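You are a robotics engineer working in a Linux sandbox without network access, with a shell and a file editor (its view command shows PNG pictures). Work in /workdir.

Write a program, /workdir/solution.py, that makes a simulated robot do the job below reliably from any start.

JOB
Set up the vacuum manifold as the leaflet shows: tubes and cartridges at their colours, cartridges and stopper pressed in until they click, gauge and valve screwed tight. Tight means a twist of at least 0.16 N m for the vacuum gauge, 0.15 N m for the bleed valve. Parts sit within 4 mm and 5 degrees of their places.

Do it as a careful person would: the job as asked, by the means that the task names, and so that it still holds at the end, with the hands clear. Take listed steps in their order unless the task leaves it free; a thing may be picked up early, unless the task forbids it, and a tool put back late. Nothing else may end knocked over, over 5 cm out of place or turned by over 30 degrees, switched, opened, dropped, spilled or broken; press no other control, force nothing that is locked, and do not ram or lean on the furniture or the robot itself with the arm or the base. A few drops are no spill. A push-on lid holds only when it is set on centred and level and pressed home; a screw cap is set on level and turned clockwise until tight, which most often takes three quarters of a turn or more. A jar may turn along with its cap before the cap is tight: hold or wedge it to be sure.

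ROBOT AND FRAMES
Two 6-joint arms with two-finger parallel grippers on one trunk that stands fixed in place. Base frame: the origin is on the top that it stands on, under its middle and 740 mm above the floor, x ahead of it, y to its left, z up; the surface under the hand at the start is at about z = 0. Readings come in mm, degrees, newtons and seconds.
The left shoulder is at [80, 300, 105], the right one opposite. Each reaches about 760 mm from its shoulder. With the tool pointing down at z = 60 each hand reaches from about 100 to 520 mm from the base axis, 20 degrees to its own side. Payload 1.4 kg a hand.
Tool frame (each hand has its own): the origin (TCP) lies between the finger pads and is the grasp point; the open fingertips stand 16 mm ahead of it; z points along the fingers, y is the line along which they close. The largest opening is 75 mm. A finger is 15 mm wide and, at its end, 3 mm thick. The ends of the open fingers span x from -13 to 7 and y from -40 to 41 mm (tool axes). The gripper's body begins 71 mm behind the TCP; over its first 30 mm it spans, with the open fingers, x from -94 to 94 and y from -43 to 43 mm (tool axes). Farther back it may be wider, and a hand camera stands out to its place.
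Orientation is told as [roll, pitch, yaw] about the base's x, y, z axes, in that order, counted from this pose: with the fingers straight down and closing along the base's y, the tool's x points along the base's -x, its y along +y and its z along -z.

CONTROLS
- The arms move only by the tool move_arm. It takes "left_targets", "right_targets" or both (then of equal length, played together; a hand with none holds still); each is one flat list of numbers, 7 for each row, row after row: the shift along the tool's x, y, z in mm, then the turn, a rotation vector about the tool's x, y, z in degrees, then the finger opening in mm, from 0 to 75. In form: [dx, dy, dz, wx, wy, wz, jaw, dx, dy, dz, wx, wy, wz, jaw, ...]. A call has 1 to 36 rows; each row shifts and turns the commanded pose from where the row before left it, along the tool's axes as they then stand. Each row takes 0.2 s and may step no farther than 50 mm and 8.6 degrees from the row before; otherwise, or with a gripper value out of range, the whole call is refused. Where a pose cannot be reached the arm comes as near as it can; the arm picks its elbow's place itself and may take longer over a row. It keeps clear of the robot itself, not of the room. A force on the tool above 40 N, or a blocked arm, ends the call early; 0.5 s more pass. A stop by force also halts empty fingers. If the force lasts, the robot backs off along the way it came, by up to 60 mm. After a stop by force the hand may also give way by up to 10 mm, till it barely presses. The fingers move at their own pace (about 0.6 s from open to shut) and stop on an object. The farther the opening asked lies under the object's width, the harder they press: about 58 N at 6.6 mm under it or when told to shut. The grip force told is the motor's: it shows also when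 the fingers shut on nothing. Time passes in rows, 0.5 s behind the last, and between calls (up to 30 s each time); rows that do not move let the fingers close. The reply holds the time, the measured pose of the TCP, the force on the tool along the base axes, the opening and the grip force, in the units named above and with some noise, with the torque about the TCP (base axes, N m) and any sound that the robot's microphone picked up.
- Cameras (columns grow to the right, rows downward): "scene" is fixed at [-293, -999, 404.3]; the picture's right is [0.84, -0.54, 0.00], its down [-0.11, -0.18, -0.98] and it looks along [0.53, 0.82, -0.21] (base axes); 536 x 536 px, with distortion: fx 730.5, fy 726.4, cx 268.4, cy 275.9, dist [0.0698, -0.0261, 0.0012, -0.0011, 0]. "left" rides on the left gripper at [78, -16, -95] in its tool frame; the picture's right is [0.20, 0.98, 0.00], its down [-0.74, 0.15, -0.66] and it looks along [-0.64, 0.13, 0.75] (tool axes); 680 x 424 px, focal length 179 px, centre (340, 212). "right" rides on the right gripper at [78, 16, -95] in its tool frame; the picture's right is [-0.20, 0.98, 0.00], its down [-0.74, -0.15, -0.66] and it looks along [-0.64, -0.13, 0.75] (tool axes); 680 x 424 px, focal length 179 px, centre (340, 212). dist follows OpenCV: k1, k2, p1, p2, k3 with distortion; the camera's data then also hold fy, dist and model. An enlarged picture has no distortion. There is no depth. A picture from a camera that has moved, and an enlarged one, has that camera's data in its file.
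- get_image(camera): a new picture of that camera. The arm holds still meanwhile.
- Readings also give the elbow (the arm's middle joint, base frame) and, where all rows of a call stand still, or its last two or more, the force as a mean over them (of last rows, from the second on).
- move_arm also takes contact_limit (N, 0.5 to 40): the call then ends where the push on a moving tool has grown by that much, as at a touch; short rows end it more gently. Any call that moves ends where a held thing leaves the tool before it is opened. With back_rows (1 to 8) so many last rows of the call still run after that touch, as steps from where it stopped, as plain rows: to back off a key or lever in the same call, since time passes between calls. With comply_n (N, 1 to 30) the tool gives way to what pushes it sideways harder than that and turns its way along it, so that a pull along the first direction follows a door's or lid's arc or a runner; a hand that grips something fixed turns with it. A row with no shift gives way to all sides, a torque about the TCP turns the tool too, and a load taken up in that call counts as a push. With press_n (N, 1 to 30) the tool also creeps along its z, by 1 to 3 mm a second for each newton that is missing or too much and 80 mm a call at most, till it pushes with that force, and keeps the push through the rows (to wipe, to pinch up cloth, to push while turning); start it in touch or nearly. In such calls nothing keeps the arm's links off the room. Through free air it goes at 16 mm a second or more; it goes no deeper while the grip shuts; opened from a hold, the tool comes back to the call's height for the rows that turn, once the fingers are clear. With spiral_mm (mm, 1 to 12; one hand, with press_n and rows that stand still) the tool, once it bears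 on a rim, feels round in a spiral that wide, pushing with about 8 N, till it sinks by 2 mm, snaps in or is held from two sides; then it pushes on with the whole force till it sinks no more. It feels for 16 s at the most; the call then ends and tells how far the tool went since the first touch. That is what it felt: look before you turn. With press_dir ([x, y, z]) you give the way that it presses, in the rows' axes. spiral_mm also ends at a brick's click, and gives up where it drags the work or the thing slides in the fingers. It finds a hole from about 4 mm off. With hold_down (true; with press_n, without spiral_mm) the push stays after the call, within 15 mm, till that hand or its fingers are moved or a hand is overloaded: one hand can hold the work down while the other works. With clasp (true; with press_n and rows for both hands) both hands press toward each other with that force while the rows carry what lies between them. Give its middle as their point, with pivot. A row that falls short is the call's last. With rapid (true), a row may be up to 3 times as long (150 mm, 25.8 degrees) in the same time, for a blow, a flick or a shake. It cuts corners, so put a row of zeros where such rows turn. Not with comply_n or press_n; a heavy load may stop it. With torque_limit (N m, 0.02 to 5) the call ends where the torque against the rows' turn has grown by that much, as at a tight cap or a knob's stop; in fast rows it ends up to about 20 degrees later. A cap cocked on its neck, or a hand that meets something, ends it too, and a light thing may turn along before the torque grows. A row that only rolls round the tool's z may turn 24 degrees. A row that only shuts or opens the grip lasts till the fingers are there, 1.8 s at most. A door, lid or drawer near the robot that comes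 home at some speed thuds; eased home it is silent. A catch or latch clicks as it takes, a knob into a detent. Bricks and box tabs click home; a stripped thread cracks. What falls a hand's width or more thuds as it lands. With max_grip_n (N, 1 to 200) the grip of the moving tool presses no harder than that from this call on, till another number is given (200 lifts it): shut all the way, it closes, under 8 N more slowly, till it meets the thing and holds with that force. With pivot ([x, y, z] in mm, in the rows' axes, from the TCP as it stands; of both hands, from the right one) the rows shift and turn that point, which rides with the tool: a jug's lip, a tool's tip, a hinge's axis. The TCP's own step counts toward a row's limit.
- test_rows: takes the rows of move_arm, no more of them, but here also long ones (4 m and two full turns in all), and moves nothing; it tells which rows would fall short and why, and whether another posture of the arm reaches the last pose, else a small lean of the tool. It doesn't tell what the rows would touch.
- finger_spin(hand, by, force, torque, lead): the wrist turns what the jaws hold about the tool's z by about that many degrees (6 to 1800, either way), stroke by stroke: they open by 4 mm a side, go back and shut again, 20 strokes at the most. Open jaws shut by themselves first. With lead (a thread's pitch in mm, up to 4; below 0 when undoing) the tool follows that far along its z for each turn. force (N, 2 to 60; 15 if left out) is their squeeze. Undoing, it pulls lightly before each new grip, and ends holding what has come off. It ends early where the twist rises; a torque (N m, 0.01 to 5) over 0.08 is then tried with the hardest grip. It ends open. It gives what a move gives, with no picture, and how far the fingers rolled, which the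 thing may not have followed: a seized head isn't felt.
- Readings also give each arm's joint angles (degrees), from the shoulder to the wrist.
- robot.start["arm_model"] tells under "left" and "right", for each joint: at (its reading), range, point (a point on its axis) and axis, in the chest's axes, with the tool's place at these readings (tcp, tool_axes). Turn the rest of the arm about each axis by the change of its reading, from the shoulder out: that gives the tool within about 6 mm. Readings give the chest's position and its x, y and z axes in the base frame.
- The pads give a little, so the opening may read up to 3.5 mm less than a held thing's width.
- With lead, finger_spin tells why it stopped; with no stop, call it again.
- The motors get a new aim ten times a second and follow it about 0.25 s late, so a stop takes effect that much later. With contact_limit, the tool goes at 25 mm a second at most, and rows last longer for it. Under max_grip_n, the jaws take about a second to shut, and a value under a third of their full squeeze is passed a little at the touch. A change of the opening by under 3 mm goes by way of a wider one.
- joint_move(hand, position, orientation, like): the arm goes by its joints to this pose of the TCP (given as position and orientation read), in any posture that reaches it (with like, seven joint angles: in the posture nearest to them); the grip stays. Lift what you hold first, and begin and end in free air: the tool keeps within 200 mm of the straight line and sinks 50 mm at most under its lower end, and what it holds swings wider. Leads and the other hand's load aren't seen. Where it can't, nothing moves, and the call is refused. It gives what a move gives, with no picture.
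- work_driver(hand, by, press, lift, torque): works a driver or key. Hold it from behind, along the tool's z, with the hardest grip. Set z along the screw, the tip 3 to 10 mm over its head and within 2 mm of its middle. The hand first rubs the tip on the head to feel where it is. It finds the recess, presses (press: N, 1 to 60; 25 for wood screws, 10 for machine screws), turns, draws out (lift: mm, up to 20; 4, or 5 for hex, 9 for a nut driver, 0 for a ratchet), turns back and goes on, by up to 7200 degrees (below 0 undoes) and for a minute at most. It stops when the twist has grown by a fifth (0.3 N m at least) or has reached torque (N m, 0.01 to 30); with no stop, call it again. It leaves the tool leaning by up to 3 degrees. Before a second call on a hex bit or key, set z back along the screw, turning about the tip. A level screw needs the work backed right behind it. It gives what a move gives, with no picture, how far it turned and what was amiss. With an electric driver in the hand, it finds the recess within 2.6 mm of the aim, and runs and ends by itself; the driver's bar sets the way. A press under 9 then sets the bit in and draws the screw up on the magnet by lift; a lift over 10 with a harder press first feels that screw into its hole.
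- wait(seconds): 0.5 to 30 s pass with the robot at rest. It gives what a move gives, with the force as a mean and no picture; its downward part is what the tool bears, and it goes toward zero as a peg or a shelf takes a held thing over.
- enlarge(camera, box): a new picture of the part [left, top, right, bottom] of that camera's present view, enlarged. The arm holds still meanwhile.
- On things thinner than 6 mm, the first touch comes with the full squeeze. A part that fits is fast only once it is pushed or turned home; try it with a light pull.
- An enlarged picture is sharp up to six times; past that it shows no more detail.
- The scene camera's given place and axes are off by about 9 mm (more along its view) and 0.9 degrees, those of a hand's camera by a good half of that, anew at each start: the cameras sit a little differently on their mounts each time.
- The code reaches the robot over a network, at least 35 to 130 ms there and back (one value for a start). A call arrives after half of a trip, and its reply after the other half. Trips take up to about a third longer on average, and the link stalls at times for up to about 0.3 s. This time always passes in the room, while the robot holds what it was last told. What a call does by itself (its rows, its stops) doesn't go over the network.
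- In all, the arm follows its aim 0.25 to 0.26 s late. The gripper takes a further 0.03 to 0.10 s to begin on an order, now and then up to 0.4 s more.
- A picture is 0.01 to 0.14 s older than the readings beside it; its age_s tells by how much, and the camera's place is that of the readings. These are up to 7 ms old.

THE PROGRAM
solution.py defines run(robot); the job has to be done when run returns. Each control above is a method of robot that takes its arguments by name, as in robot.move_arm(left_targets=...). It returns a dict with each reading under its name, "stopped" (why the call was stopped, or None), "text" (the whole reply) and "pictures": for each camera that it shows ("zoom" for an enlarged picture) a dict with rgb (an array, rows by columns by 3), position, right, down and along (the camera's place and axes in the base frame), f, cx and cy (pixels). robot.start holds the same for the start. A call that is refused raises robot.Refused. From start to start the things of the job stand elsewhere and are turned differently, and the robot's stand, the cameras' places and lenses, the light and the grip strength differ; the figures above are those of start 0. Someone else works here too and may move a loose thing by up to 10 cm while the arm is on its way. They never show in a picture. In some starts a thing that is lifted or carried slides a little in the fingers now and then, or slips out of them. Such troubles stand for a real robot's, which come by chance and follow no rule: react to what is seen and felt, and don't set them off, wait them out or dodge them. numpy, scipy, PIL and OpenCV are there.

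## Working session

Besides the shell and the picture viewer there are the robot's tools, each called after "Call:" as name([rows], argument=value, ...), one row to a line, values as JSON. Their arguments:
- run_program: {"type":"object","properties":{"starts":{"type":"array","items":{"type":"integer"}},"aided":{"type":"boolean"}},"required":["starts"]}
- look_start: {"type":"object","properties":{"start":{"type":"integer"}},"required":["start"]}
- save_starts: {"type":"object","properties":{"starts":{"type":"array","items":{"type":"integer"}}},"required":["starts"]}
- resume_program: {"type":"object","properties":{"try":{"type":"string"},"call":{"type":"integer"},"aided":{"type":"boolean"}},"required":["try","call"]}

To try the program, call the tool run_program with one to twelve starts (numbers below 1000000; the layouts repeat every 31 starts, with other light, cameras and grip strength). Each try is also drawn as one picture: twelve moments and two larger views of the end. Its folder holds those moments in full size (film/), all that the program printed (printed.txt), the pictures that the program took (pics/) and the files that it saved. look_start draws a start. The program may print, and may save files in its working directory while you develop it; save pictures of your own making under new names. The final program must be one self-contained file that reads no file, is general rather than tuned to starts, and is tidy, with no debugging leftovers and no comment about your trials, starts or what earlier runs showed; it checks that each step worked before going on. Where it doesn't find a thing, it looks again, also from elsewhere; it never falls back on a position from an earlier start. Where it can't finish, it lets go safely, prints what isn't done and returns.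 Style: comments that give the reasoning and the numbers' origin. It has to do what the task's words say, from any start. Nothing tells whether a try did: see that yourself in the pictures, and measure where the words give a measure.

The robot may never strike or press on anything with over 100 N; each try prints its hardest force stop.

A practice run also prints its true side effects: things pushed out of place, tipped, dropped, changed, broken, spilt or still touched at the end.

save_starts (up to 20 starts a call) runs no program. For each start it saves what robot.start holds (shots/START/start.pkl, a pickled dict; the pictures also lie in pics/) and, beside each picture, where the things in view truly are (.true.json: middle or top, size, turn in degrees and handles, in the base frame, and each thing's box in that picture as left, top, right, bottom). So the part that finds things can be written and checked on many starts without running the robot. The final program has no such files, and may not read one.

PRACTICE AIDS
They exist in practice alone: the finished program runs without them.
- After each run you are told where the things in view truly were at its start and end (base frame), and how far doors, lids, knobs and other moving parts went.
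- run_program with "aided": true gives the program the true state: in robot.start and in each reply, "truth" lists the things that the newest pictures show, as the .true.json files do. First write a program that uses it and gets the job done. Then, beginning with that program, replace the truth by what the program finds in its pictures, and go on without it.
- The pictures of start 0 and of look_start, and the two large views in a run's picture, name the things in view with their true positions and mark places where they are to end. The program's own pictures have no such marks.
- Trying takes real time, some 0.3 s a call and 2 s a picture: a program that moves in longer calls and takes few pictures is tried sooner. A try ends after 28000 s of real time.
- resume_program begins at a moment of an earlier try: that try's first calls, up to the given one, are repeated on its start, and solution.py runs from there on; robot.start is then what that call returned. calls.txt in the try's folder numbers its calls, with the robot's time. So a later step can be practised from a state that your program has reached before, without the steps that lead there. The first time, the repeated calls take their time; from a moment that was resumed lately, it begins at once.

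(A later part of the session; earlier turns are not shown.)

```bash
cd /workdir; head -c 5200 runs/005_start10/printed.txt; ls runs/005_start10/pics | wc -l
```

```text
/workdir/runs/005_start10 True
0.0 [398.7, 297.4, 133.1] [-0.3, -0.2, 0.3] [0.1, -0.2, -0.1] [0.0, -0.03, -0.02] 75.0 None ['scene', 'right', 'left'] 0.0
0.8 [398.7, 297.3, 133.1] [-0.3, -0.2, 0.3] [-0.2, 0.5, 0.7] [0.0, 0.0, 0.03] 75.0 None [] 0.7
time: 0.8
left_position: [398.7, 297.3, 133.1]
left_orientation: [-0.3, -0.2, 0.3]
left_contact_force: [-0.2, 0.5, 0.7]
left_mean force: [0.62, -0.43, 0.25]
left_ft_torque: [0.0, 0.0, 0.03]
left_width: 75.0
left_grasp_force: 0.1
left_joint angles: [0.2, 24.9, 0.0, 72.2, 82.7, 89.7, 0.5]
left_elbow: [190.9, 299.0, 344.1]
right_position: [399.8, -297.1, 130.6]
right_orientation: [0.3, -0.5, -0.3]
right_contact_force: [0.7, -0.3, 1.9]
right_mean force: [0.45, 0.02, 0.09]
right_ft_torque: [-0.04, -0.01, 0.0]
right_width: 75.0
right_grasp_force: 0.1
right_joint angles: [0.3, 24.8, 0.0, 72.9, 81.8, 89.7, 0.6]
right_elbow: [191.1, -299.1, 344.9]
left joints allow a turn about the tool's z of: [120.0, -120.0]
chest position: [0.1, -0.0, 105.0]
chest axes: [[1.0, 0.0, 0.0], [0.0, 1.0, 0.0], [0.0, 0.0, 1.0]]
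1.6 [398.7, 297.3, 133.1] [-0.3, -0.2, 0.3] [0.1, 0.2, -0.5] [-0.01, -0.04, -0.01] 75.0 None [] 1.1
2.3 [398.7, 297.3, 133.1] [-0.3, -0.2, 0.3] [0.0, -0.2, -0.4] [0.03, 0.0, 0.02] 75.0 None [] 1.7
3.1 [398.7, 297.3, 133.1] [-0.3, -0.2, 0.3] [-0.7, -1.0, -0.3] [-0.01, -0.03, 0.01] 75.0 None [] 2.1
3.9 [398.7, 297.3, 133.1] [-0.3, -0.2, 0.3] [0.8, 0.4, -0.1] [-0.01, -0.01, 0.02] 75.0 None [] 2.6
4.6 [397.7, 297.3, 132.5] [-0.3, 0.0, 0.3] [5.2, -0.8, 1.6] [0.01, 0.03, 0.01] 75.0 None [] 3.0
5.4 [396.6, 297.3, 132.9] [-0.3, 0.0, 0.3] [5.6, 0.0, 2.2] [0.01, 0.04, -0.02] 75.0 None [] 3.4
6.2 [396.5, 297.3, 132.9] [-0.3, 0.1, 0.3] [4.8, -1.5, 1.7] [0.01, 0.0, -0.01] 75.0 None [] 4.5
7.0 [394.7, 297.5, 133.1] [-0.3, 0.0, 0.3] [5.5, -0.5, 1.8] [0.0, 0.05, 0.02] 75.0 None [] 5.0
7.7 [393.3, 297.4, 132.5] [-0.3, 0.1, 0.3] [5.7, -0.3, 1.5] [0.01, 0.02, 0.03] 75.0 None [] 5.5
8.5 [392.8, 297.4, 132.9] [-0.3, 0.1, 0.3] [4.9, 0.3, 1.3] [0.02, 0.03, 0.03] 75.0 None [] 6.1
9.3 [391.0, 297.3, 132.5] [-0.3, 0.1, 0.3] [5.6, -0.5, 2.3] [0.0, 0.05, 0.02] 75.0 None [] 6.5
10.1 [390.3, 297.3, 133.1] [-0.3, 0.0, 0.3] [7.3, 0.5, 2.8] [-0.01, 0.06, -0.01] 75.0 None [] 7.0
10.8 [390.7, 297.1, 133.1] [-0.3, 0.0, 0.2] [-4.3, 0.2, -2.0] [0.01, 0.05, 0.0] 75.0 None [] 7.5
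11.6 [392.3, 296.8, 133.3] [-0.3, -0.2, 0.2] [-4.5, -0.1, -2.3] [-0.01, 0.01, 0.0] 75.0 None [] 8.6
12.4 [393.6, 297.1, 133.3] [-0.3, -0.3, 0.3] [-3.8, -0.2, -0.3] [0.01, 0.03, -0.04] 75.0 None [] 9.2
13.2 [394.7, 297.3, 133.4] [-0.3, -0.4, 0.3] [-5.8, -1.1, -2.1] [0.02, 0.0, 0.01] 75.0 None [] 9.8
13.9 [395.7, 297.1, 132.6] [-0.3, -0.3, 0.3] [-6.5, 0.3, -2.5] [0.02, -0.04, -0.02] 75.0 None [] 10.6
14.8 [397.4, 297.0, 132.9] [-0.3, -0.4, 0.2] [-6.0, 0.2, -2.9] [-0.02, -0.05, 0.02] 75.0 None [] 11.4
15.6 [398.2, 297.1, 133.2] [-0.3, -0.5, 0.3] [-5.2, 0.1, -2.1] [-0.01, -0.06, -0.01] 75.0 None [] 11.9
16.4 [399.0, 297.4, 133.1] [-0.3, -0.5, 0.3] [-6.2, -0.6, -2.2] [-0.01, -0.06, -0.01] 75.0 None [] 12.6
17.1 [399.4, 298.4, 133.4] [-0.3, -0.5, 0.4] [3.6, -0.7, 1.3] [-0.01, 0.0, 0.04] 75.0 None [] 13.7
17.9 [399.4, 298.9, 133.3] [-0.3, -0.4, 0.5] [-1.0, -0.8, -0.3] [0.02, -0.06, 0.02] 75.0 None [] 14.1
18.7 [399.5, 299.4, 133.1] [-0.3, -0.4, 0.6] [-1.7, -1.1, -0.9] [0.0, -0.01, 0.03] 75.0 None [] 14.6
19.4 [399.5, 300.7, 133.1] [-0.3, -0.4, 0.6] [-1.8, -1.5, -0.3] [-0.03, -0.03, 0.03] 75.0 None [] 15.0
20.2 [399.3, 301.5, 133.2] [-0.3, -0.4, 0.6] [-0.9, 0.0, 0.4] [0.02, -0.01, 0.06] 75.0 None [] 15.5
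21.0 [399.4, 303.4, 133.2] [-0.3, -0.4, 0.5] [-3.5, -1.0, -2.2] [-0.03, -0.03, 0.04] 75.0 None [] 16.2
21.8 [398.8, 303.0, 132.4] [-0.3, -0.3, 0.5] [1.7, -0.7, 1.7] [0.01, 0.02, 0.03] 75.0 None [] 16.7
22.5 [398.3, 303.1, 131.9] [-0.3, -0.2, 0.5] [1.0, -0.3, 1.7] [-0.01, 0.0, 0.07] 75.0 None [] 17.8
23.3 [398.6, 302.7, 131.1] [-0.3, -0.2, 0.4] [0.4, 0.5, 2.4] [-0.03, 0.02, 0.03] 75.0 None [] 18.2
24.1 [398.1, 303.5, 129.3] [-0.3, 0.0, 0.5] [1.9, -0.7, 1.6] [-0.02, 0.01, 0.04] 75.0 None [] 18.7
24.9 [398.4, 303.1, 129.1] [-0.3, -0.1, 0.4] [1.0, -0.7, 1.2] [0.01, 0.04, 0.02] 75.0 None [] 19.1
25.7 [397.9, 303.3, 127.6] [-0.3, 0.1, 0.5] [4.6, 0.2, 1.4] [0.0, 0.05, 0.04] 75.0 None [] 19.6
26.4 [397.8, 303.3, 127.5] [-0.3, 0.1, 0.5] [3.6, -0.2, 1.2] [0.04, 0.0, 0.01] 75.0 None [] 20.1
27.2 [398.3, 302.9, 128.1] [-0.3, -0.1, 0.4] [-1.1, -0.5, -2.2] [0.01, -0.02, 0.03] 75.0 None [] 20.5
28.0 [399.1, 303.3, 129.4] [-0.3, -0.2, 0.4] [-1.4, 0.3, -1.9] [0.03, -0.06, 0.02] 75.0 None [] 21.5
28.8 [399.2, 303.0, 130.4] [-0.3, -0.3, 0.4] [-1.7, 0.2, -2.9] [0.02, -0.08, 0.0] 75.0 None [] 22.0
29.6 [399.5, 302.7, 132.2] [-0.3, -0.4, 0.4] [-4.7, -1.5, -2.9] [-0.05, -0.01, 0.02] 75.0 None [] 22.4
30.3 [399.4, 303.4, 133.3] [-0.3, -0.4, 0.5] [-5.5, 0.2, -2.1] [0.01, -0.02, 0.04] 75.0 None [] 22.9
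31.1 [398.2, 303.7, 92.9] [-0.3, 0.0, 0.4] [6.0, -0.4, 0.6] [-0.01, 0.11, 0.03] 75.0 None [] 23.4
32.7 [397.9, 303.7, 92.7] [-0.3, 0.1, 0.5] [4.4, -0.2, 0.2] [0.02, 0.01, 0.03] 75.0 None [] 24.1
33.5 [398.6, 304.2, 132.0] [-0.3, -0.3, 0.5] [-3.6, 0.0, -2.3] [0.0, -0.1, 0.03] 75.0 None [] 25.2
35.0 [398.8, 304.2, 132.1] [-0.3, -0.3, 0.5] [-3.1, -0.4, -1.9] [-0.02, 12
```

```bash
mkdir -p /workdir/dev; cd /workdir/dev; cat > kin.py <<'E'
import numpy as np, math
from scipy.spatial.transform import Rotation as Rot
np.set_printoptions(precision=2,suppress=True,linewidth=170)
SIDE={'left':1,'right':-1}
def rx(a):c,s=math.cos(a),math.sin(a);return np.array([[1,0,0],[0,c,-s],[0,s,c]])
def ry(a):c,s=math.cos(a),math.sin(a);return np.array([[c,0,s],[0,1,0],[-s,0,c]])
def rz(a):c,s=math.cos(a),math.sin(a);return np.array([[c,-s,0],[s,c,0],[0,0,1]])
def T(R=None,p=None):
    M=np.eye(4)
    if R is not None:M[:3,:3]=R
    if p is not None:M[:3,3]=p
    return M
def inv(M):return T(M[:3,:3].T,-M[:3,:3].T@M[:3,3])
DOWN=np.diag([-1.,1,-1])
RT=np.array([[0,0,1.],[0,1,0],[-1,0,0]])
LO=np.array([-148,-88,2,-88,2,-118.]);HI=np.array([173,118,175,88,178,118.])
def fk(h,q,all=False):
    s=SIDE[h];a=np.radians(q)
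    R1=rz(-s*a[0]);p2=np.array([60,300*s,105.])+R1@[20,0,0]
    R2=R1@ry(a[1]);p3=p2+R2@[0,0,264]
    R3=R2@ry(a[2]-np.pi/2);p4=p3+R3@[245,0,60]
    R4=R3@ry(a[3]);p5=p4+R4@[74,0,0]
    R5=R4@rz(s*(a[4]-np.pi/2));R6=R5@rx(-s*a[5])
    M=T(R6@RT,p5+R6@[166.3,0,-43.96])
    return (M,[p2,p3,p4,p5],[R1,R2,R3,R4,R5,R6]) if all else M
def ik(h,M):
    s=SIDE[h];R6=M[:3,:3]@RT.T;w=M[:3,3]-R6@[166.3,0,-43.96]-[60,300*s,105]
    az=math.atan2(w[1],w[0]);B=rz(-az)@R6
    b=math.asin(max(-1,min(1,B[1,0])));pit=math.atan2(-B[2,0],B[0,0]);c=math.atan2(-B[1,2],B[1,1])
    if pit<-2:pit+=2*np.pi
    r=math.hypot(w[0],w[1])-20-74*math.cos(pit);z=w[2]+74*math.sin(pit)
    L=math.hypot(245,60);k=(r*r+z*z-264**2-L*L)/(2*264*L)
    if abs(k)>1:return None
    e=math.acos(k);a2=math.atan2(r,z)-math.atan2(L*math.sin(e),264+L*math.cos(e))
    a3=e+math.atan2(60,245)
    return np.degrees([-s*az,a2,a3,pit-a2-(a3-np.pi/2),s*b+np.pi/2,-s*c])
def margin(q):return -99 if q is None else min((q-LO).min(),(HI-q).min())
def rpy(R):return Rot.from_matrix(R@DOWN.T).as_euler('xyz',degrees=True)
def unrpy(o):return Rot.from_euler('xyz',o,degrees=True).as_matrix()@DOWN
def qof(r,h):return np.array(r[h+'_joint angles'])[[0,1,3,4,5,6]]
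def pose(r,h):return T(unrpy(r[h+'_orientation']),r[h+'_position'])
def camT(p):return T(np.array([p['right'],p['down'],p['along']]).T,p['position'])
def CAM(h):
    s=SIDE[h];R=np.array([[0.203*s,.9792,0],[-.7384,.153*s,-.6568],[-.6432,.1332*s,.7541]]).T
    u,_,v=np.linalg.svd(R);return T(u@v,[78.3,-16.3*s,-94.7])
if __name__=='__main__':
    import pickle
    for s in range(3):
        st=pickle.load(open(f'../shots/{s}/start.pkl','rb'))
        for h in SIDE:
            q=qof(st,h);M=fk(h,q);print(M[:3,3]-st[h+'_position'],rpy(M[:3,:3])-st[h+'_orientation'],ik(h,M)-q)
    for h in SIDE:
      for i in range(1000):
        q=np.random.uniform(LO*.9,HI*.9);q[1]=np.random.uniform(-10,60);q[2]=np.random.uniform(20,120);q[4]=np.random.uniform(5,175);q[3]*=.8
        M,P,_=fk(h,q,True)
        q2=ik(h,M)
        if abs(q2-q).max()>1e-4 and i<100:print(q,q2)
    print(fk('left',[25.1,15.5,61.6,70.8,103.9,20.7])[:3,3],rpy(fk('left',[25.1,15.5,61.6,70.8,103.9,20.7])[:3,:3]))
    for pitch in (0,-5,-10,-15,-20,-30,-45,-60,-90,10,20,30,45):
        out=[]
        for r in range(100,760,50):
            zs=[z for z in range(-10,600,2) if margin(ik('left',T(unrpy([0,pitch,0]),[60+r,300,z])))>0]
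            out.append(f'{r}:{zs[0]}..{zs[-1]}' if zs else f'{r}:-')
        print(pitch,' '.join(out))
E
python3 kin.py
```

```text
[ 0.06 -0.1   0.17] [-0.  -0.1 -0. ] [ 0. -0.  0. -0.  0.  0.]
[-0.18  0.22 -0.14] [-0.  0.  0.] [ 0.  0. -0.  0.  0.  0.]
[ 0.27 -0.43 -0.38] [-0.   0.  -0.1] [ 0.  0.  0. -0.  0.  0.]
[-0.33 -0.11  0.35] [-0.  -0.  -0.1] [-0.  0.  0. -0.  0. -0.]
[0.04 0.36 0.16] [-0.  -0.1  0.1] [ 0. -0.  0. -0.  0.  0.]
[ 0.11 -0.05  0.4 ] [ 0.  -0.1 -0. ] [-0.  0. -0.  0.  0. -0.]Traceback (most recent call last):
  File "/workdir/dev/kin.py", line 57, in <module>
    if abs(q2-q).max()>1e-4 and i<100:print(q,q2)
           ~~^~
TypeError: unsupported operand type(s) for -: 'NoneType' and 'float'
```

```bash
cd /workdir/dev; sed -i 's/if abs(q2-q).max()>1e-4 and i<100:print(q,q2)/if (q2 is None or abs(q2-q).max()>1e-4) and i<30:print(q,q2)/' kin.py; python3 kin.py | tail -22
```

```text
[ 0.06 -0.1   0.17] [-0.  -0.1 -0. ] [ 0. -0.  0. -0.  0.  0.]
[-0.18  0.22 -0.14] [-0.  0.  0.] [ 0.  0. -0.  0.  0.  0.]
[ 0.27 -0.43 -0.38] [-0.   0.  -0.1] [ 0.  0.  0. -0.  0.  0.]
[-0.33 -0.11  0.35] [-0.  -0.  -0.1] [-0.  0.  0. -0.  0. -0.]
[0.04 0.36 0.16] [-0.  -0.1  0.1] [ 0. -0.  0. -0.  0.  0.]
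[ 0.11 -0.05  0.4 ] [ 0.  -0.1 -0. ] [-0.  0. -0.  0.  0. -0.]
[ 88.95   7.11  20.18 -59.9   77.98  40.65] [ 88.95   7.11  20.18 300.1   77.98  40.65]
[440.23 149.35 248.13] [  0.18 -34.68  -0.44]
0 100:-10..148 150:-10..168 200:-10..178 250:-10..178 300:-10..168 350:-10..146 400:-10..110 450:-10..50 500:- 550:- 600:- 650:- 700:- 750:-
-5 100:-10..158 150:-10..182 200:-10..194 250:-10..198 300:-10..190 350:-10..172 400:-10..142 450:-10..92 500:- 550:- 600:- 650:- 700:- 750:-
-10 100:-10..168 150:-10..196 200:-10..212 250:-10..218 300:-10..212 350:-10..198 400:-10..172 450:-10..128 500:-10..46 550:- 600:- 650:- 700:- 750:-
-15 100:-10..180 150:-10..212 200:-10..230 250:-10..238 300:-10..236 350:-10..224 400:-10..200 450:-10..162 500:-10..94 550:- 600:- 650:- 700:- 750:-
-20 100:-10..194 150:-10..228 200:-10..248 250:-10..258 300:-10..258 350:-10..250 400:-10..228 450:-10..194 500:-10..134 550:-10..28 600:- 650:- 700:- 750:-
-30 100:-10..224 150:-10..266 200:-10..290 250:-10..302 300:-10..306 350:-10..300 400:-10..282 450:-10..252 500:-10..202 550:-10..130 600:-10..10 650:- 700:- 750:-
-45 100:62..290 150:-10..334 200:-10..360 250:-10..374 300:-10..378 350:-10..372 400:-10..358 450:-10..330 500:-10..290 550:-10..240 600:-10..172 650:-10..62 700:- 750:-
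-60 100:- 150:100..412 200:32..436 250:20..448 300:-10..448 350:-10..442 400:-10..424 450:-10..400 500:-10..370 550:-10..330 600:-10..280 650:-10..210 700:-10..96 750:-
-90 100:- 150:- 200:220..572 250:146..576 300:138..574 350:82..568 400:74..558 450:54..540 500:20..518 550:-10..488 600:-10..448 650:-10..398 700:-10..330 750:-10..224
10 100:-10..132 150:-10..144 200:-10..146 250:-10..140 300:-10..122 350:-10..90 400:-10..38 450:- 500:- 550:- 600:- 650:- 700:- 750:-
20 100:-10..118 150:-10..122 200:-10..116 250:-10..100 300:-10..72 350:-10..24 400:- 450:- 500:- 550:- 600:- 650:- 700:- 750:-
30 100:-10..102 150:-10..98 200:-10..84 250:-10..58 300:-10..12 350:- 400:- 450:- 500:- 550:- 600:- 650:- 700:- 750:-
45 100:-10..82 150:-10..62 200:-10..28 250:- 300:- 350:- 400:- 450:- 500:- 550:- 600:- 650:- 700:- 750:-
```

```bash
cd /workdir/dev; cat > rig0.py <<'E'
import sys,pickle,time
sys.path.insert(0,'/workdir/dev')
from kin import *
class Rig:
    def __init__(s,robot):
        s.r=robot;s.last=robot.start;s.cmd={h:pose(robot.start,h) for h in SIDE};s.jaw={h:robot.start[h+'_width'] for h in SIDE};s.log=[]
        s.jaw={h:min(75,v) for h,v in s.jaw.items()}
    def rows(s,h,poses,**kw):
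        out=[];c=s.cmd[h]
        for M in poses:
            D=inv(c)@M;out.append(list(D[:3,3])+list(Rot.from_matrix(D[:3,:3]).as_rotvec(degrees=True))+[s.jaw[h]]);c=M
        for i in range(0,len(out),36):
            r=s.r.move_arm(**{h+'_targets':[float(x) for row in out[i:i+36] for x in row]},**kw);s.last=r
            if r['stopped']:print('STOP',r['stopped']);c=pose(r,h);break
        if 'out of reach' in r['text']:print('OUT');c=pose(r,h)
        s.cmd[h]=c;return r
    def line(s,h,M,step=40,**kw):
        c=s.cmd[h];w=Rot.from_matrix(c[:3,:3].T@M[:3,:3]).as_rotvec()
        n=int(max(np.linalg.norm(M[:3,3]-c[:3,3])/step,np.degrees(np.linalg.norm(w))/8))+1
        return s.rows(h,[T(c[:3,:3]@Rot.from_rotvec(w*k/n).as_matrix(),c[:3,3]+(M[:3,3]-c[:3,3])*k/n) for k in range(1,n+1)],**kw)
    def joints(s,h,*Ms):
        q0=ik(h,s.cmd[h]);P=[]
        for M in Ms:
            q1=ik(h,M) if np.ndim(M)==2 else np.array(M,float)
            n=1
            while True:
                L=[fk(h,q0+(q1-q0)*k/n) for k in range(n+1)]
                if all(np.linalg.norm(a[:3,3]-b[:3,3])<45 and np.degrees(Rot.from_matrix(a[:3,:3].T@b[:3,:3]).magnitude())<8.3 for a,b in zip(L,L[1:])):break
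                n+=1
            P+=L[1:];q0=q1
        return s.rows(h,P+[P[-1]])
    def keep(s,r,cam,tag):
        p=dict(r['pictures'][cam]);p['tag']=tag;p['read']={k:v for k,v in s.last.items() if k not in('text','pictures','truth','arm_model')};p['truth']=r.get('truth');s.log.append(p);return p
    def pic(s,h,tag=''):
        p=s.keep(s.r.get_image(camera=h),h,tag);p['hand']=h;return p
    def zoom(s,h,u,v,k,tag=''):
        W,H=(536,536) if h=='scene' else (680,424)
        w,hh=W/k,H/k;x=int(round(min(max(u-w/2,0),W-w-.5)));y=int(round(min(max(v-hh/2,0),H-hh-.5)))
        p=s.keep(s.r.enlarge(camera=h,box=[x,y,x+int(w),y+int(hh)]),'zoom',tag);p['hand']=h;return p
    def pix(s,h,P):
        c=inv(pose(s.last,h)@CAM(h))@[*P,1];return 340+179.3*c[0]/c[2],212+179.3*c[1]/c[2]
    def save(s):pickle.dump(s.log,open('log.pkl','wb'))
def view(h,C,P,v=120,pref=None):
    """tool pose with the camera at C and P at row v"""
    C=np.array(C,float);d=np.array(P)-C;d/=np.linalg.norm(d);best=None
    for vv in (v,v-50,v+40):
     for uu in (340,240,440):
      e=np.array([(uu-340)/179.3,(vv-212)/179.3,1]);e/=np.linalg.norm(e)
      R0=Rot.align_vectors([d],[e])[0].as_matrix()
      for a in range(0,360,10):
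        M=T(Rot.from_rotvec(d*np.radians(a)).as_matrix()@R0,C)@inv(CAM(h));q=ik(h,M)
        m=margin(q)
        if m>3:
            sc=min(m,25)-abs(vv-v)*.1-abs(uu-340)*.05+min(M[2,3],140)*.5-.1*abs(q[5])
            if best is None or sc>best[0]:best=(sc,M)
    return best and best[1]
E
cat > /workdir/solution.py <<'E'
import sys;sys.path.insert(0,'/workdir/dev')
from rig0 import *
def run(robot):
    g=Rig(robot)
    for h in SIDE: g.joints(h,[0,0,70,55,90,0])
    def at(h,C,P,ks,tag):
        M=view(h,C,P)
        if M is None: print('no',tag);return
        q=ik(h,M);q0=ik(h,g.cmd[h])
        up=lambda q:[q[0],min(q[1],5),min(q[2],70),min(q[3],60),q[4],q[5]]
        g.joints(h,up(q0),up(q),q);print(tag,M[:3,3],q)
        g.pic(h,tag);u,v=g.pix(h,P)
        for k in ks:g.zoom(h,u,v,k,tag)
    at('left',[380,500,260],[431,519,10],[2],'lid')
    at('left',[300,560,200],[431,519,10],[2],'lid2')
    at('left',[220,436,300],[222,436,70],[2],'rack')
    at('left',[222,280,200],[222,436,50],[2],'rack2')
    at('left',[340,120,330],[340,120,70],[2],'tank')
    at('left',[200,230,260],[340,120,70],[2],'tank2')
    g.joints('left',[0,0,70,55,90,0])
    at('right',[200,-280,170],[166,-280,6],[4],'sc')
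    at('right',[255,-50,190],[255,-50,6],[4],'sc2')
    at('right',[380,-314,170],[379,-314,9],[3],'cart')
    at('right',[280,-200,230],[290,-200,40],[2],'block')
    at('right',[200,-200,170],[290,-200,40],[2],'block2')
    at('right',[420,-170,260],[440,-170,40],[2],'stand')
    at('right',[300,-170,220],[440,-170,40],[2],'stand2')
    g.save()
E
```

```text
(no output)
```

Call:
run_program(starts=[10], aided=true)

```text
start 10: the program ran to its end; ended at 78 s after 42 calls; force stops 0; side effects: none; picture: runs/006_start10/film.png
truly, at the start (base frame, mm): collection rack middle [222.0, 436.0, 53.0], turned -1.0 degrees; manifold lid middle [431.0, 519.0, 22.0], turned 79.0 degrees; red collection tube middle [458.0, -169.0, 54.0], turned -86.0 degrees; stopcock middle [255.0, -50.0, 6.0], turned 106.0 degrees; yellow collection tube middle [464.0, -257.0, 54.0], turned -86.0 degrees; stopcock middle [461.0, -334.0, 6.0], turned 132.0 degrees; green collection tube middle [452.0, -81.0, 54.0], turned -86.0 degrees; stopcock middle [166.0, -280.0, 6.0], turned 93.0 degrees; blue collection tube middle [461.0, -213.0, 54.0], turned -86.0 degrees; stopcock middle [227.0, 122.0, 6.0], turned 76.0 degrees; purple collection tube middle [455.0, -125.0, 54.0], turned -86.0 degrees; stopcock middle [534.0, -214.0, 6.0], turned 27.0 degrees; red cartridge middle [413.0, -216.0, 42.0], turned 94.0 degrees; yellow cartridge middle [356.0, -85.0, 9.0], turned -176.0 degrees; green cartridge middle [379.0, -314.0, 9.0], turned -139.0 degrees; blue cartridge middle [407.0, -128.0, 42.0], turned 94.0 degrees
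truly, at the end (base frame, mm): collection rack middle [222.0, 436.0, 53.0], turned -1.0 degrees; manifold lid middle [431.0, 519.0, 22.0], turned 79.0 degrees; red collection tube middle [458.0, -169.0, 54.0], turned -86.0 degrees; stopcock middle [255.0, -50.0, 6.0], turned 106.0 degrees; yellow collection tube middle [464.0, -257.0, 54.0], turned -86.0 degrees; stopcock middle [461.0, -334.0, 6.0], turned 132.0 degrees; green collection tube middle [452.0, -81.0, 54.0], turned -86.0 degrees; stopcock middle [166.0, -280.0, 6.0], turned 93.0 degrees; blue collection tube middle [461.0, -213.0, 54.0], turned -86.0 degrees; stopcock middle [227.0, 122.0, 6.0], turned 76.0 degrees; purple collection tube middle [455.0, -125.0, 54.0], turned -86.0 degrees; stopcock middle [534.0, -214.0, 6.0], turned 27.0 degrees; red cartridge middle [413.0, -216.0, 42.0], turned 94.0 degrees; yellow cartridge middle [356.0, -85.0, 9.0], turned -176.0 degrees; green cartridge middle [379.0, -314.0, 9.0], turned -139.0 degrees; blue cartridge middle [407.0, -128.0, 42.0], turned 94.0 degrees
lid [354.17 533.75 143.56] [-53.78   9.71  96.79  60.78  69.59  88.28]
lid2 [397.55 511.91 140.53] [-32.    13.14  87.19  61.32  75.94 -75.32]
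rack [207.51 499.79 194.46] [-81.94 -25.84 120.52  61.67  60.22  68.22]
rack2 [286.57 376.57 156.75] [-12.31 -21.81 116.44  60.57 107.04  31.94]
tank [390.95 173.4  230.42] [ 8.94 -4.36 92.72 63.85 79.4  84.88]
tank2 [301.23 217.39 189.59] [ -6.69 -15.1  111.71  63.53  53.43  18.24]
sc [ 197.88 -351.46   68.74] [-51.16 -37.66 145.48  61.4   75.65  52.75]
sc2 [316.44  -9.1   90.42] [33.86 26.36 86.17 60.17 61.25 29.04]
cart [ 461.57 -336.28   79.36] [-15.75  30.69  78.87  62.11  67.89  16.38]
block [ 358.94 -199.89  134.43] [  0.28   6.15 102.16  61.38  61.26  29.02]
block2 [ 317.89 -195.05  132.01] [ 29.69 -15.55 119.04  48.07 105.39  10.3 ]
stand [ 495.76 -200.91  166.89] [ 0.09 22.12 76.76 56.79 67.01 55.74]
stand2 [ 411.56 -170.36  165.98] [23.13 11.94 82.55 63.24 99.12  9.9 ]
```

```bash
cd /workdir; cat > dev/mont.py <<'E'
import sys,cv2,numpy as np,pickle
def mont(ims,path,cols=2,scale=1,labels=None):
    ims=[np.ascontiguousarray(i[:,:,::-1]) if i.ndim==3 else cv2.cvtColor(i,cv2.COLOR_GRAY2BGR) for i in ims]
    H=max(i.shape[0] for i in ims);W=max(i.shape[1] for i in ims)
    out=np.zeros((H*((len(ims)+cols-1)//cols),W*cols,3),np.uint8)
    for k,i in enumerate(ims):
        if labels:cv2.putText(i,str(labels[k]),(4,18),0,.6,(0,0,255),2)
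        out[k//cols*H:k//cols*H+i.shape[0],k%cols*W:k%cols*W+i.shape[1]]=i
    if scale!=1:out=cv2.resize(out,None,fx=scale,fy=scale,interpolation=cv2.INTER_AREA)
    cv2.imwrite(path,out)
if __name__=='__main__':
    L=pickle.load(open(sys.argv[1]+'/log.pkl','rb'));ids=eval(sys.argv[2])
    mont([L[i]['rgb'] for i in ids],'/workdir/tmp/a.png',int(sys.argv[3]),float(sys.argv[4]) if len(sys.argv)>4 else 1,[f"{i} {L[i]['tag']}" for i in ids])
E
python3 dev/mont.py runs/006_start10 "range(1,12,2)" 2; cp tmp/a.png tmp/b.png;  python3 dev/mont.py runs/006_start10 "[13,15,17,19,21,23]" 2
```

```text
(no output)
```

View /workdir/tmp/b.png

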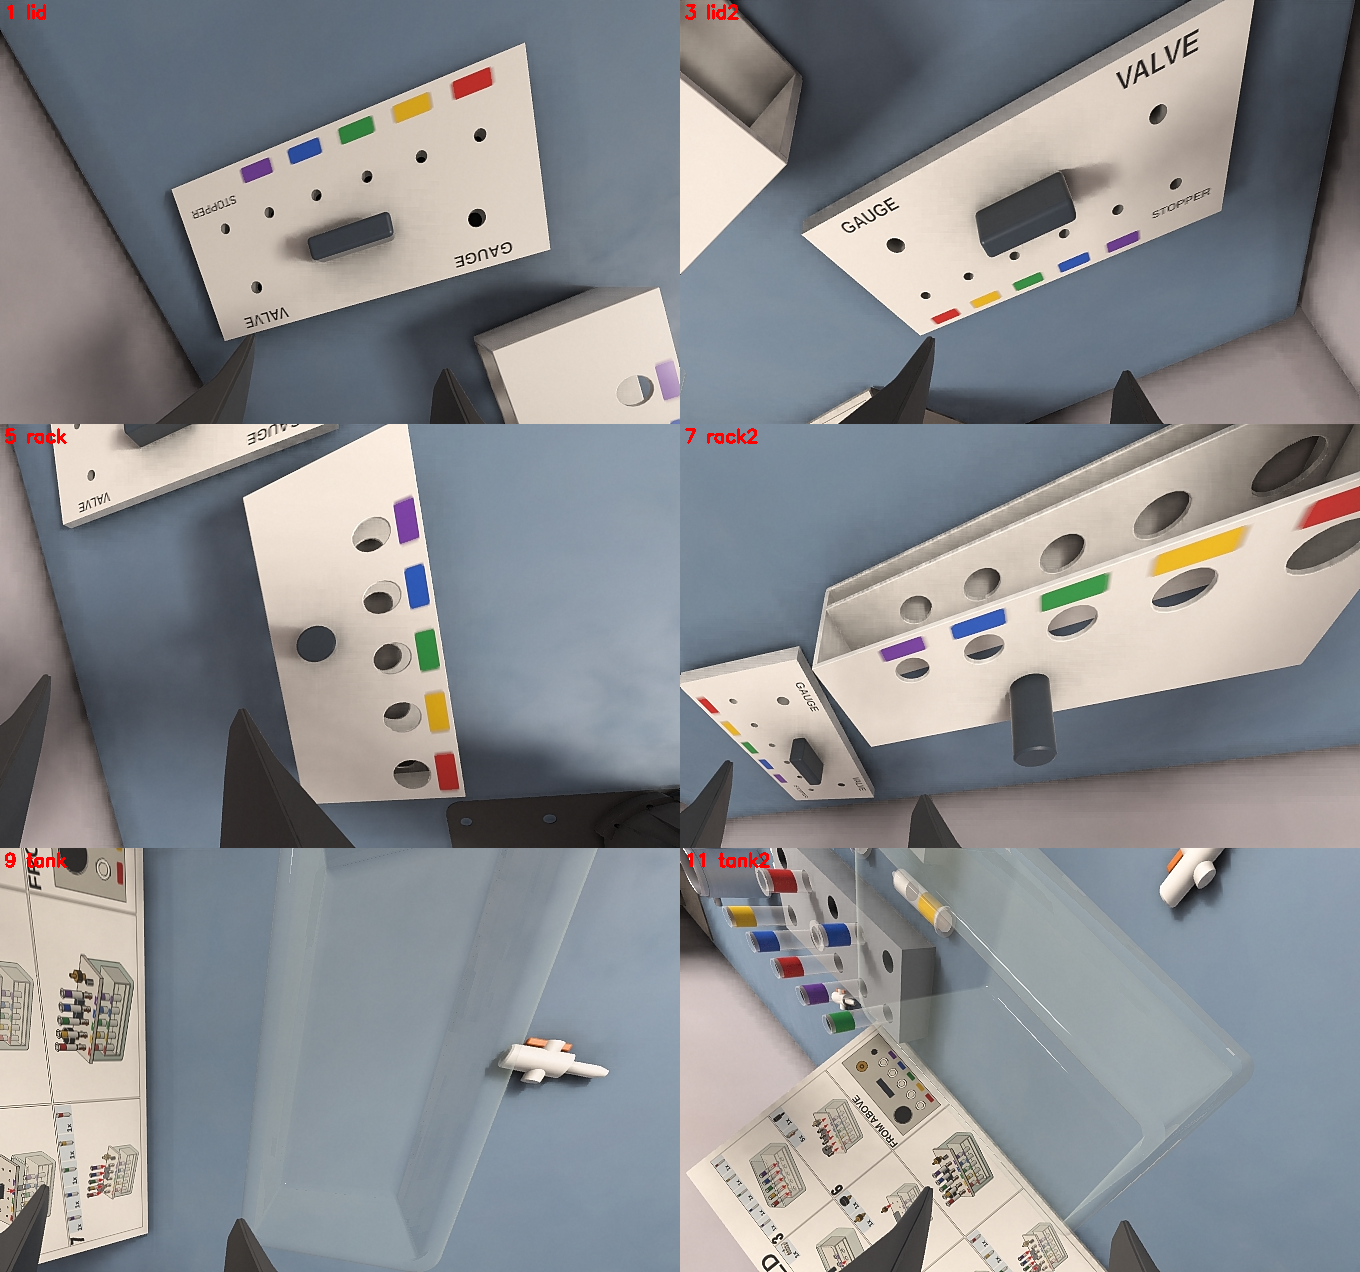

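View /workdir/tmp/a.png

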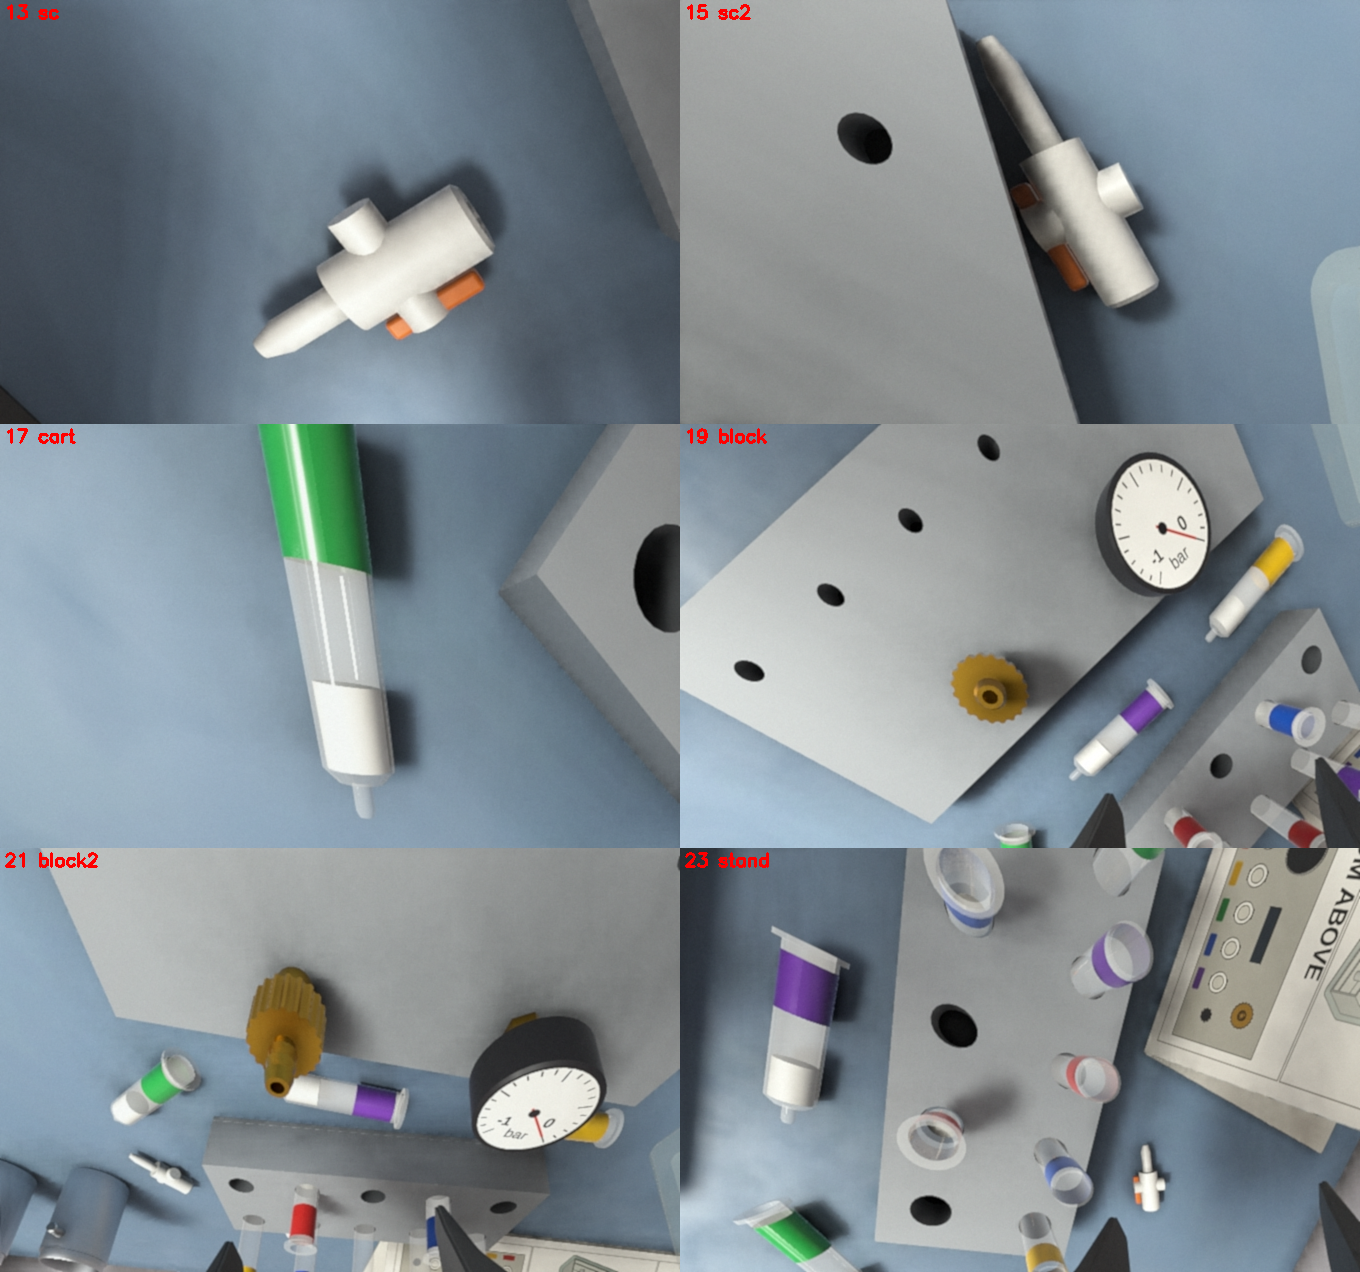

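```bash
cd /workdir/dev; cat > meas.py <<'E'
from kin import *
import cv2,pickle
from scipy.ndimage import map_coordinates
def K(p):return np.array([[p['f'],0,p['cx']],[0,p['f'],p['cy']],[0,0,1]])
def edge_line(g,a,b,w=5,n=40,trim=.08):
    a=np.array(a,float);b=np.array(b,float);d=(b-a)/np.linalg.norm(b-a);nn=np.array([-d[1],d[0]]);pts=[]
    for t in np.linspace(trim,1-trim,n):
        c=a+(b-a)*t;s=np.arange(-w,w+.01,.25);P=c+s[:,None]*nn
        v=map_coordinates(g,[P[:,1],P[:,0]],order=3);gr=np.abs(np.gradient(v));i=gr.argmax()
        lo,hi=max(0,i-5),min(len(s),i+6);pts.append(c+nn*(s[lo:hi]*gr[lo:hi]**2).sum()/(gr[lo:hi]**2).sum())
    vx,vy,x0,y0=cv2.fitLine(np.array(pts,np.float32),cv2.DIST_HUBER,0,.01,.01).ravel()
    return np.cross([x0,y0,1],[x0+vx,y0+vy,1])
def quad(g,C):
    Ls=[edge_line(g,C[i],C[(i+1)%4]) for i in range(4)]
    X=[np.cross(Ls[i-1],Ls[i]) for i in range(4)];return np.array([x[:2]/x[2] for x in X])
if __name__=='__main__':
  L=pickle.load(open('../runs/006_start10/log.pkl','rb'))
  for idx,C,(a,b),name in((1,[(526,43),(172,190),(225,341),(550,249)],(114,54),'lid'),(5,[(465,372),(407,-12),(243,74),(302,380)],(100,41),'rack')):
    p=L[idx];g=p['rgb'][:,:,0].astype(float)
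    Q=quad(g,C);print(Q)
    O=np.array([[-a,-b,0],[a,-b,0],[a,b,0],[-a,b,0]],float)
    for off in (0,-.5):
        Kk=K(p);Kk[:2,2]+=off
        ok,rv,tv=cv2.solvePnP(O,Q,Kk,None,flags=cv2.SOLVEPNP_IPPE);rv,tv=cv2.solvePnPRefineLM(O,Q,Kk,None,rv,tv)
        print('res',(cv2.projectPoints(O,rv,tv,Kk,None)[0][:,0]-Q).ravel())
        M=camT(p)@T(cv2.Rodrigues(rv)[0],tv.ravel());print(name,M[:3,3],Rot.from_matrix(M[:3,:3]).as_euler('xyz',degrees=True))
    H=cv2.getPerspectiveTransform(Q.astype(np.float32),((O[:,:2]*[1,-1]+[a,b])*5).astype(np.float32))
    w=cv2.warpPerspective(p['rgb'],H,(a*10,b*10),flags=cv2.INTER_CUBIC);cv2.imwrite(f'../tmp/{name}_top.png',w[:,:,::-1])
    m=(w.min(2)<0.62*np.median(w.min(2))).astype(np.uint8)
    n,lab,st,ce=cv2.connectedComponentsWithStats(m)
    for i in range(1,n):
        if st[i,4]>400:print(name,((st[i,:2]+(st[i,2:4]-1)/2)/5-[a,b])*[1,-1],st[i,2:4]/5,w[int(ce[i,1]),int(ce[i,0])])
E
python3 meas.py; cd ..; python3 -c "
import cv2,numpy as np
a=cv2.imread('tmp/lid_top.png');b=cv2.imread('tmp/rack_top.png');b=np.pad(b,((0,0),(70,70),(0,0)));cv2.imwrite('tmp/a.png',np.vstack([a,b]))"
```

```text
[[524.59  41.95]
 [170.88 188.83]
 [224.21 340.67]
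 [549.98 249.17]]
res [ 0.05  0.01  0.01  0.03 -0.03  0.   -0.04 -0.04]
lid [428.24 514.64   4.55] [ 1.85  0.37 79.27]
res [ 0.08  0.02 -0.02  0.08 -0.04 -0.05 -0.04 -0.06]
lid [427.82 514.5    4.57] [ 1.82  0.39 79.29]
lid [62.2 45.9] [6.6 7.6] [223 213 203]
lid [69.  45.8] [7.  7.4] [255 249 241]
lid [82.6 45.9] [7.  7.6] [195 186 178]
lid [90.  45.8] [6.2 7.8] [28 21 14]
lid [-90.   45.9] [6.2 6.8] [244 232 220]
lid [-68.7  45.9] [6.4 6.8] [222 210 197]
lid [-61.5  45.8] [5.2 6.6] [30 22 14]
lid [-76.   23.9] [10.6 10.4] [7 6 7]
lid [75.8 24. ] [8.2 8.2] [56 53 49]
lid [ 9.3 10.7] [70.4 22.4] [57 61 66]
lid [-85.  -18.9] [6.6 6.8] [53 49 45]
lid [-51. -19.] [6.6 6.6] [33 31 29]
lid [-17.  -18.9] [6.6 6.8] [24 23 21]
lid [ 16.8 -18.9] [6.6 6.8] [62 59 56]
lid [ 50.9 -18.9] [6.8 6.8] [30 27 23]
lid [ 84.9 -18.9] [6.8 6.8] [28 24 21]
lid [-84.8 -45.1] [21.4  9.2] [187  47  42]
lid [-51.  -45.2] [21.4  9.4] [209 161  29]
lid [-17.  -45.1] [21.4  9.2] [ 49 128  60]
lid [ 17.1 -45.1] [21.6  9.2] [ 42  76 154]
lid [ 51.2 -45.1] [21.4  9.2] [102  58 134]
[[465.35 372.3 ]
 [   nan    nan]
 [   nan    nan]
 [303.75 379.8 ]]
res [nan nan nan nan nan nan nan nan]/workdir/dev/meas.py:10: RuntimeWarning: invalid value encountered in divide
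  lo,hi=max(0,i-5),min(len(s),i+6);pts.append(c+nn*(s[lo:hi]*gr[lo:hi]**2).sum()/(gr[lo:hi]**2).sum())
/workdir/dev/meas.py:15: RuntimeWarning: invalid value encountered in divide
  X=[np.cross(Ls[i-1],Ls[i]) for i in range(4)];return np.array([x[:2]/x[2] for x in X])
numpy/linalg/_linalg.py:2431: RuntimeWarning: invalid value encountered in det
  r = _umath_linalg.det(a, signature=signature)
Traceback (most recent call last):
  File "/workdir/dev/meas.py", line 26, in <module>
    M=camT(p)@T(cv2.Rodrigues(rv)[0],tv.ravel());print(name,M[:3,3],Rot.from_matrix(M[:3,:3]).as_euler('xyz',degrees=True))
                                                                    ~~~~~~~~~~~~~~~^^^^^^^^^^
  File "scipy/spatial/transform/_rotation.pyx", line 1159, in scipy.spatial.transform._rotation.Rotation.from_matrix
numpy.linalg.LinAlgError: SVD did not converge
[ WARN:0@0.018] global loadsave.cpp:275 findDecoder imread_('tmp/rack_top.png'): can't open/read file: check file path/integrity
Traceback (most recent call last):
  File "<string>", line 3, in <module>
    a=cv2.imread('tmp/lid_top.png');b=cv2.imread('tmp/rack_top.png');b=np.pad(b,((0,0),(70,70),(0,0)));cv2.imwrite('tmp/a.png',np.vstack([a,b]))
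                                                                       ~~~~~~^^^^^^^^^^^^^^^^^^^^^^^^^
ValueError: operands could not be broadcast together with remapped shapes [original->remapped]: (3,2)  and requested shape (0,2)
```

View /workdir/tmp/a.png

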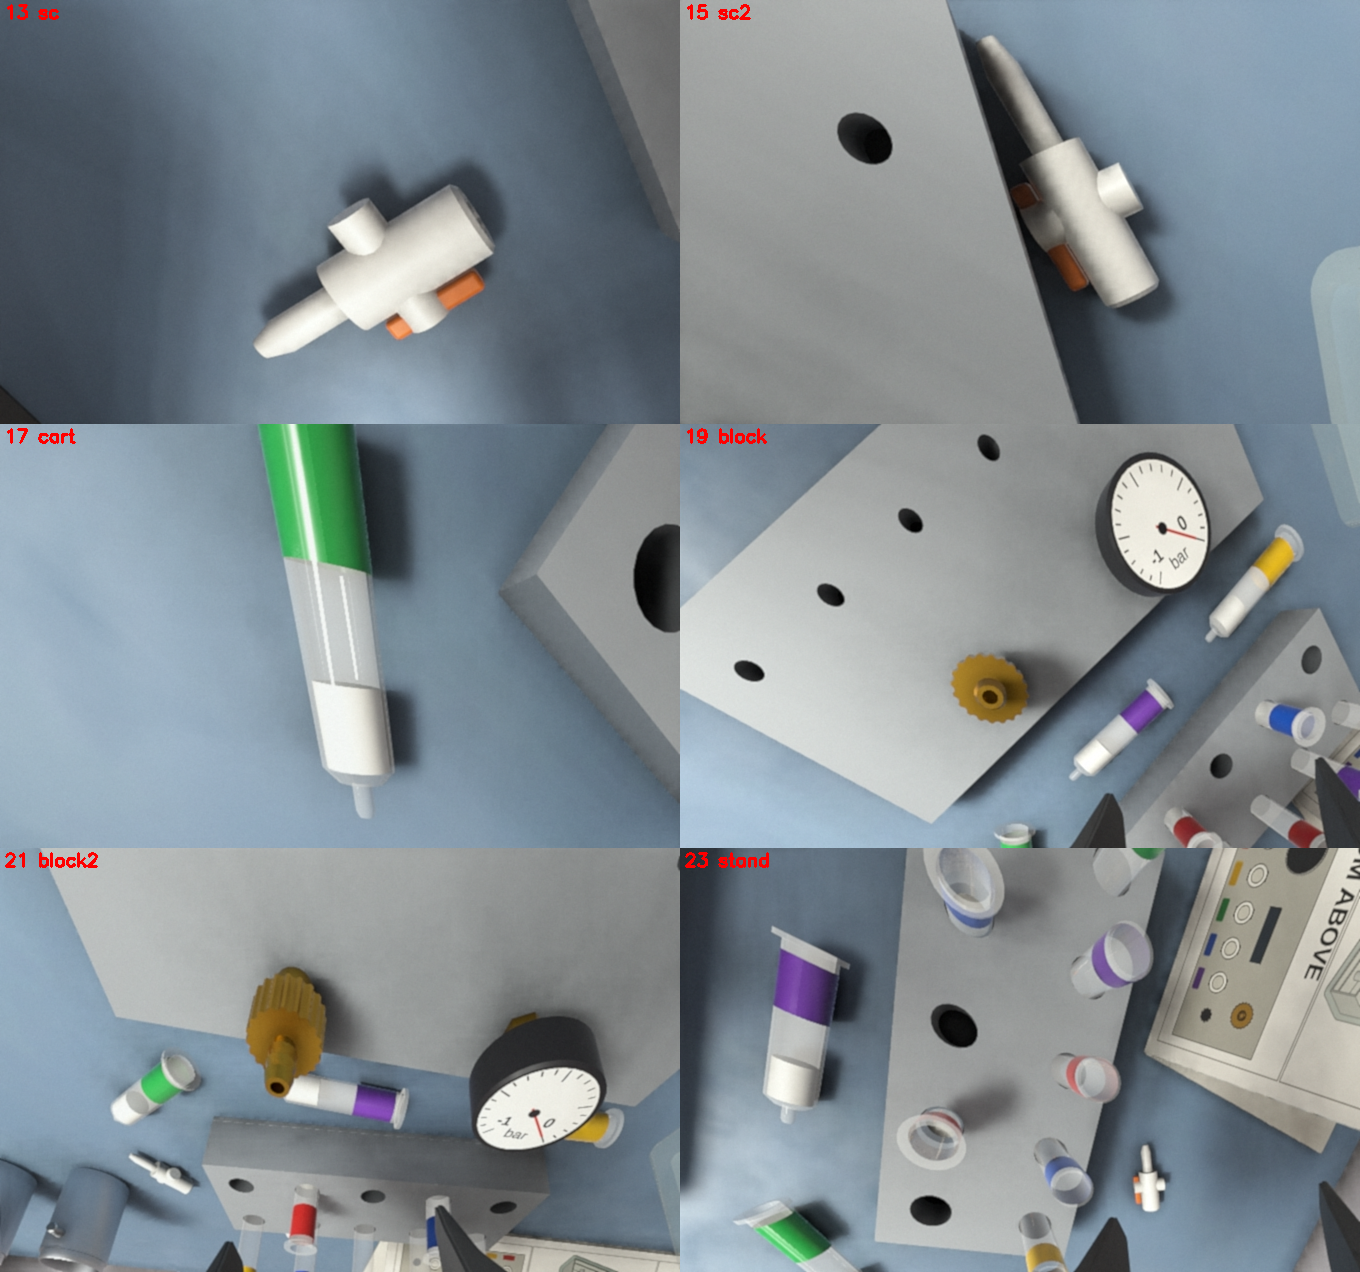

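```bash
cat > /workdir/solution.py <<'E'
import sys;sys.path.insert(0,'/workdir/dev')
from rig0 import *
def run(robot):
    t0=time.time();g=Rig(robot)
    for h in SIDE: g.joints(h,[0,0,70,55,90,0])
    for h in SIDE:
        for a in (-50,-15,20,50):
            g.joints(h,[a,0,62,56,90,0])
            g.pic(h,'wide')
            for u in (170,510):
                g.zoom(h,u,106,2,'tile')
        g.joints(h,[0,-20,70,55,90,0])
    g.save()
    print(t0,time.time(),g.last['left_position'])
E
```

```text
(no output)
```

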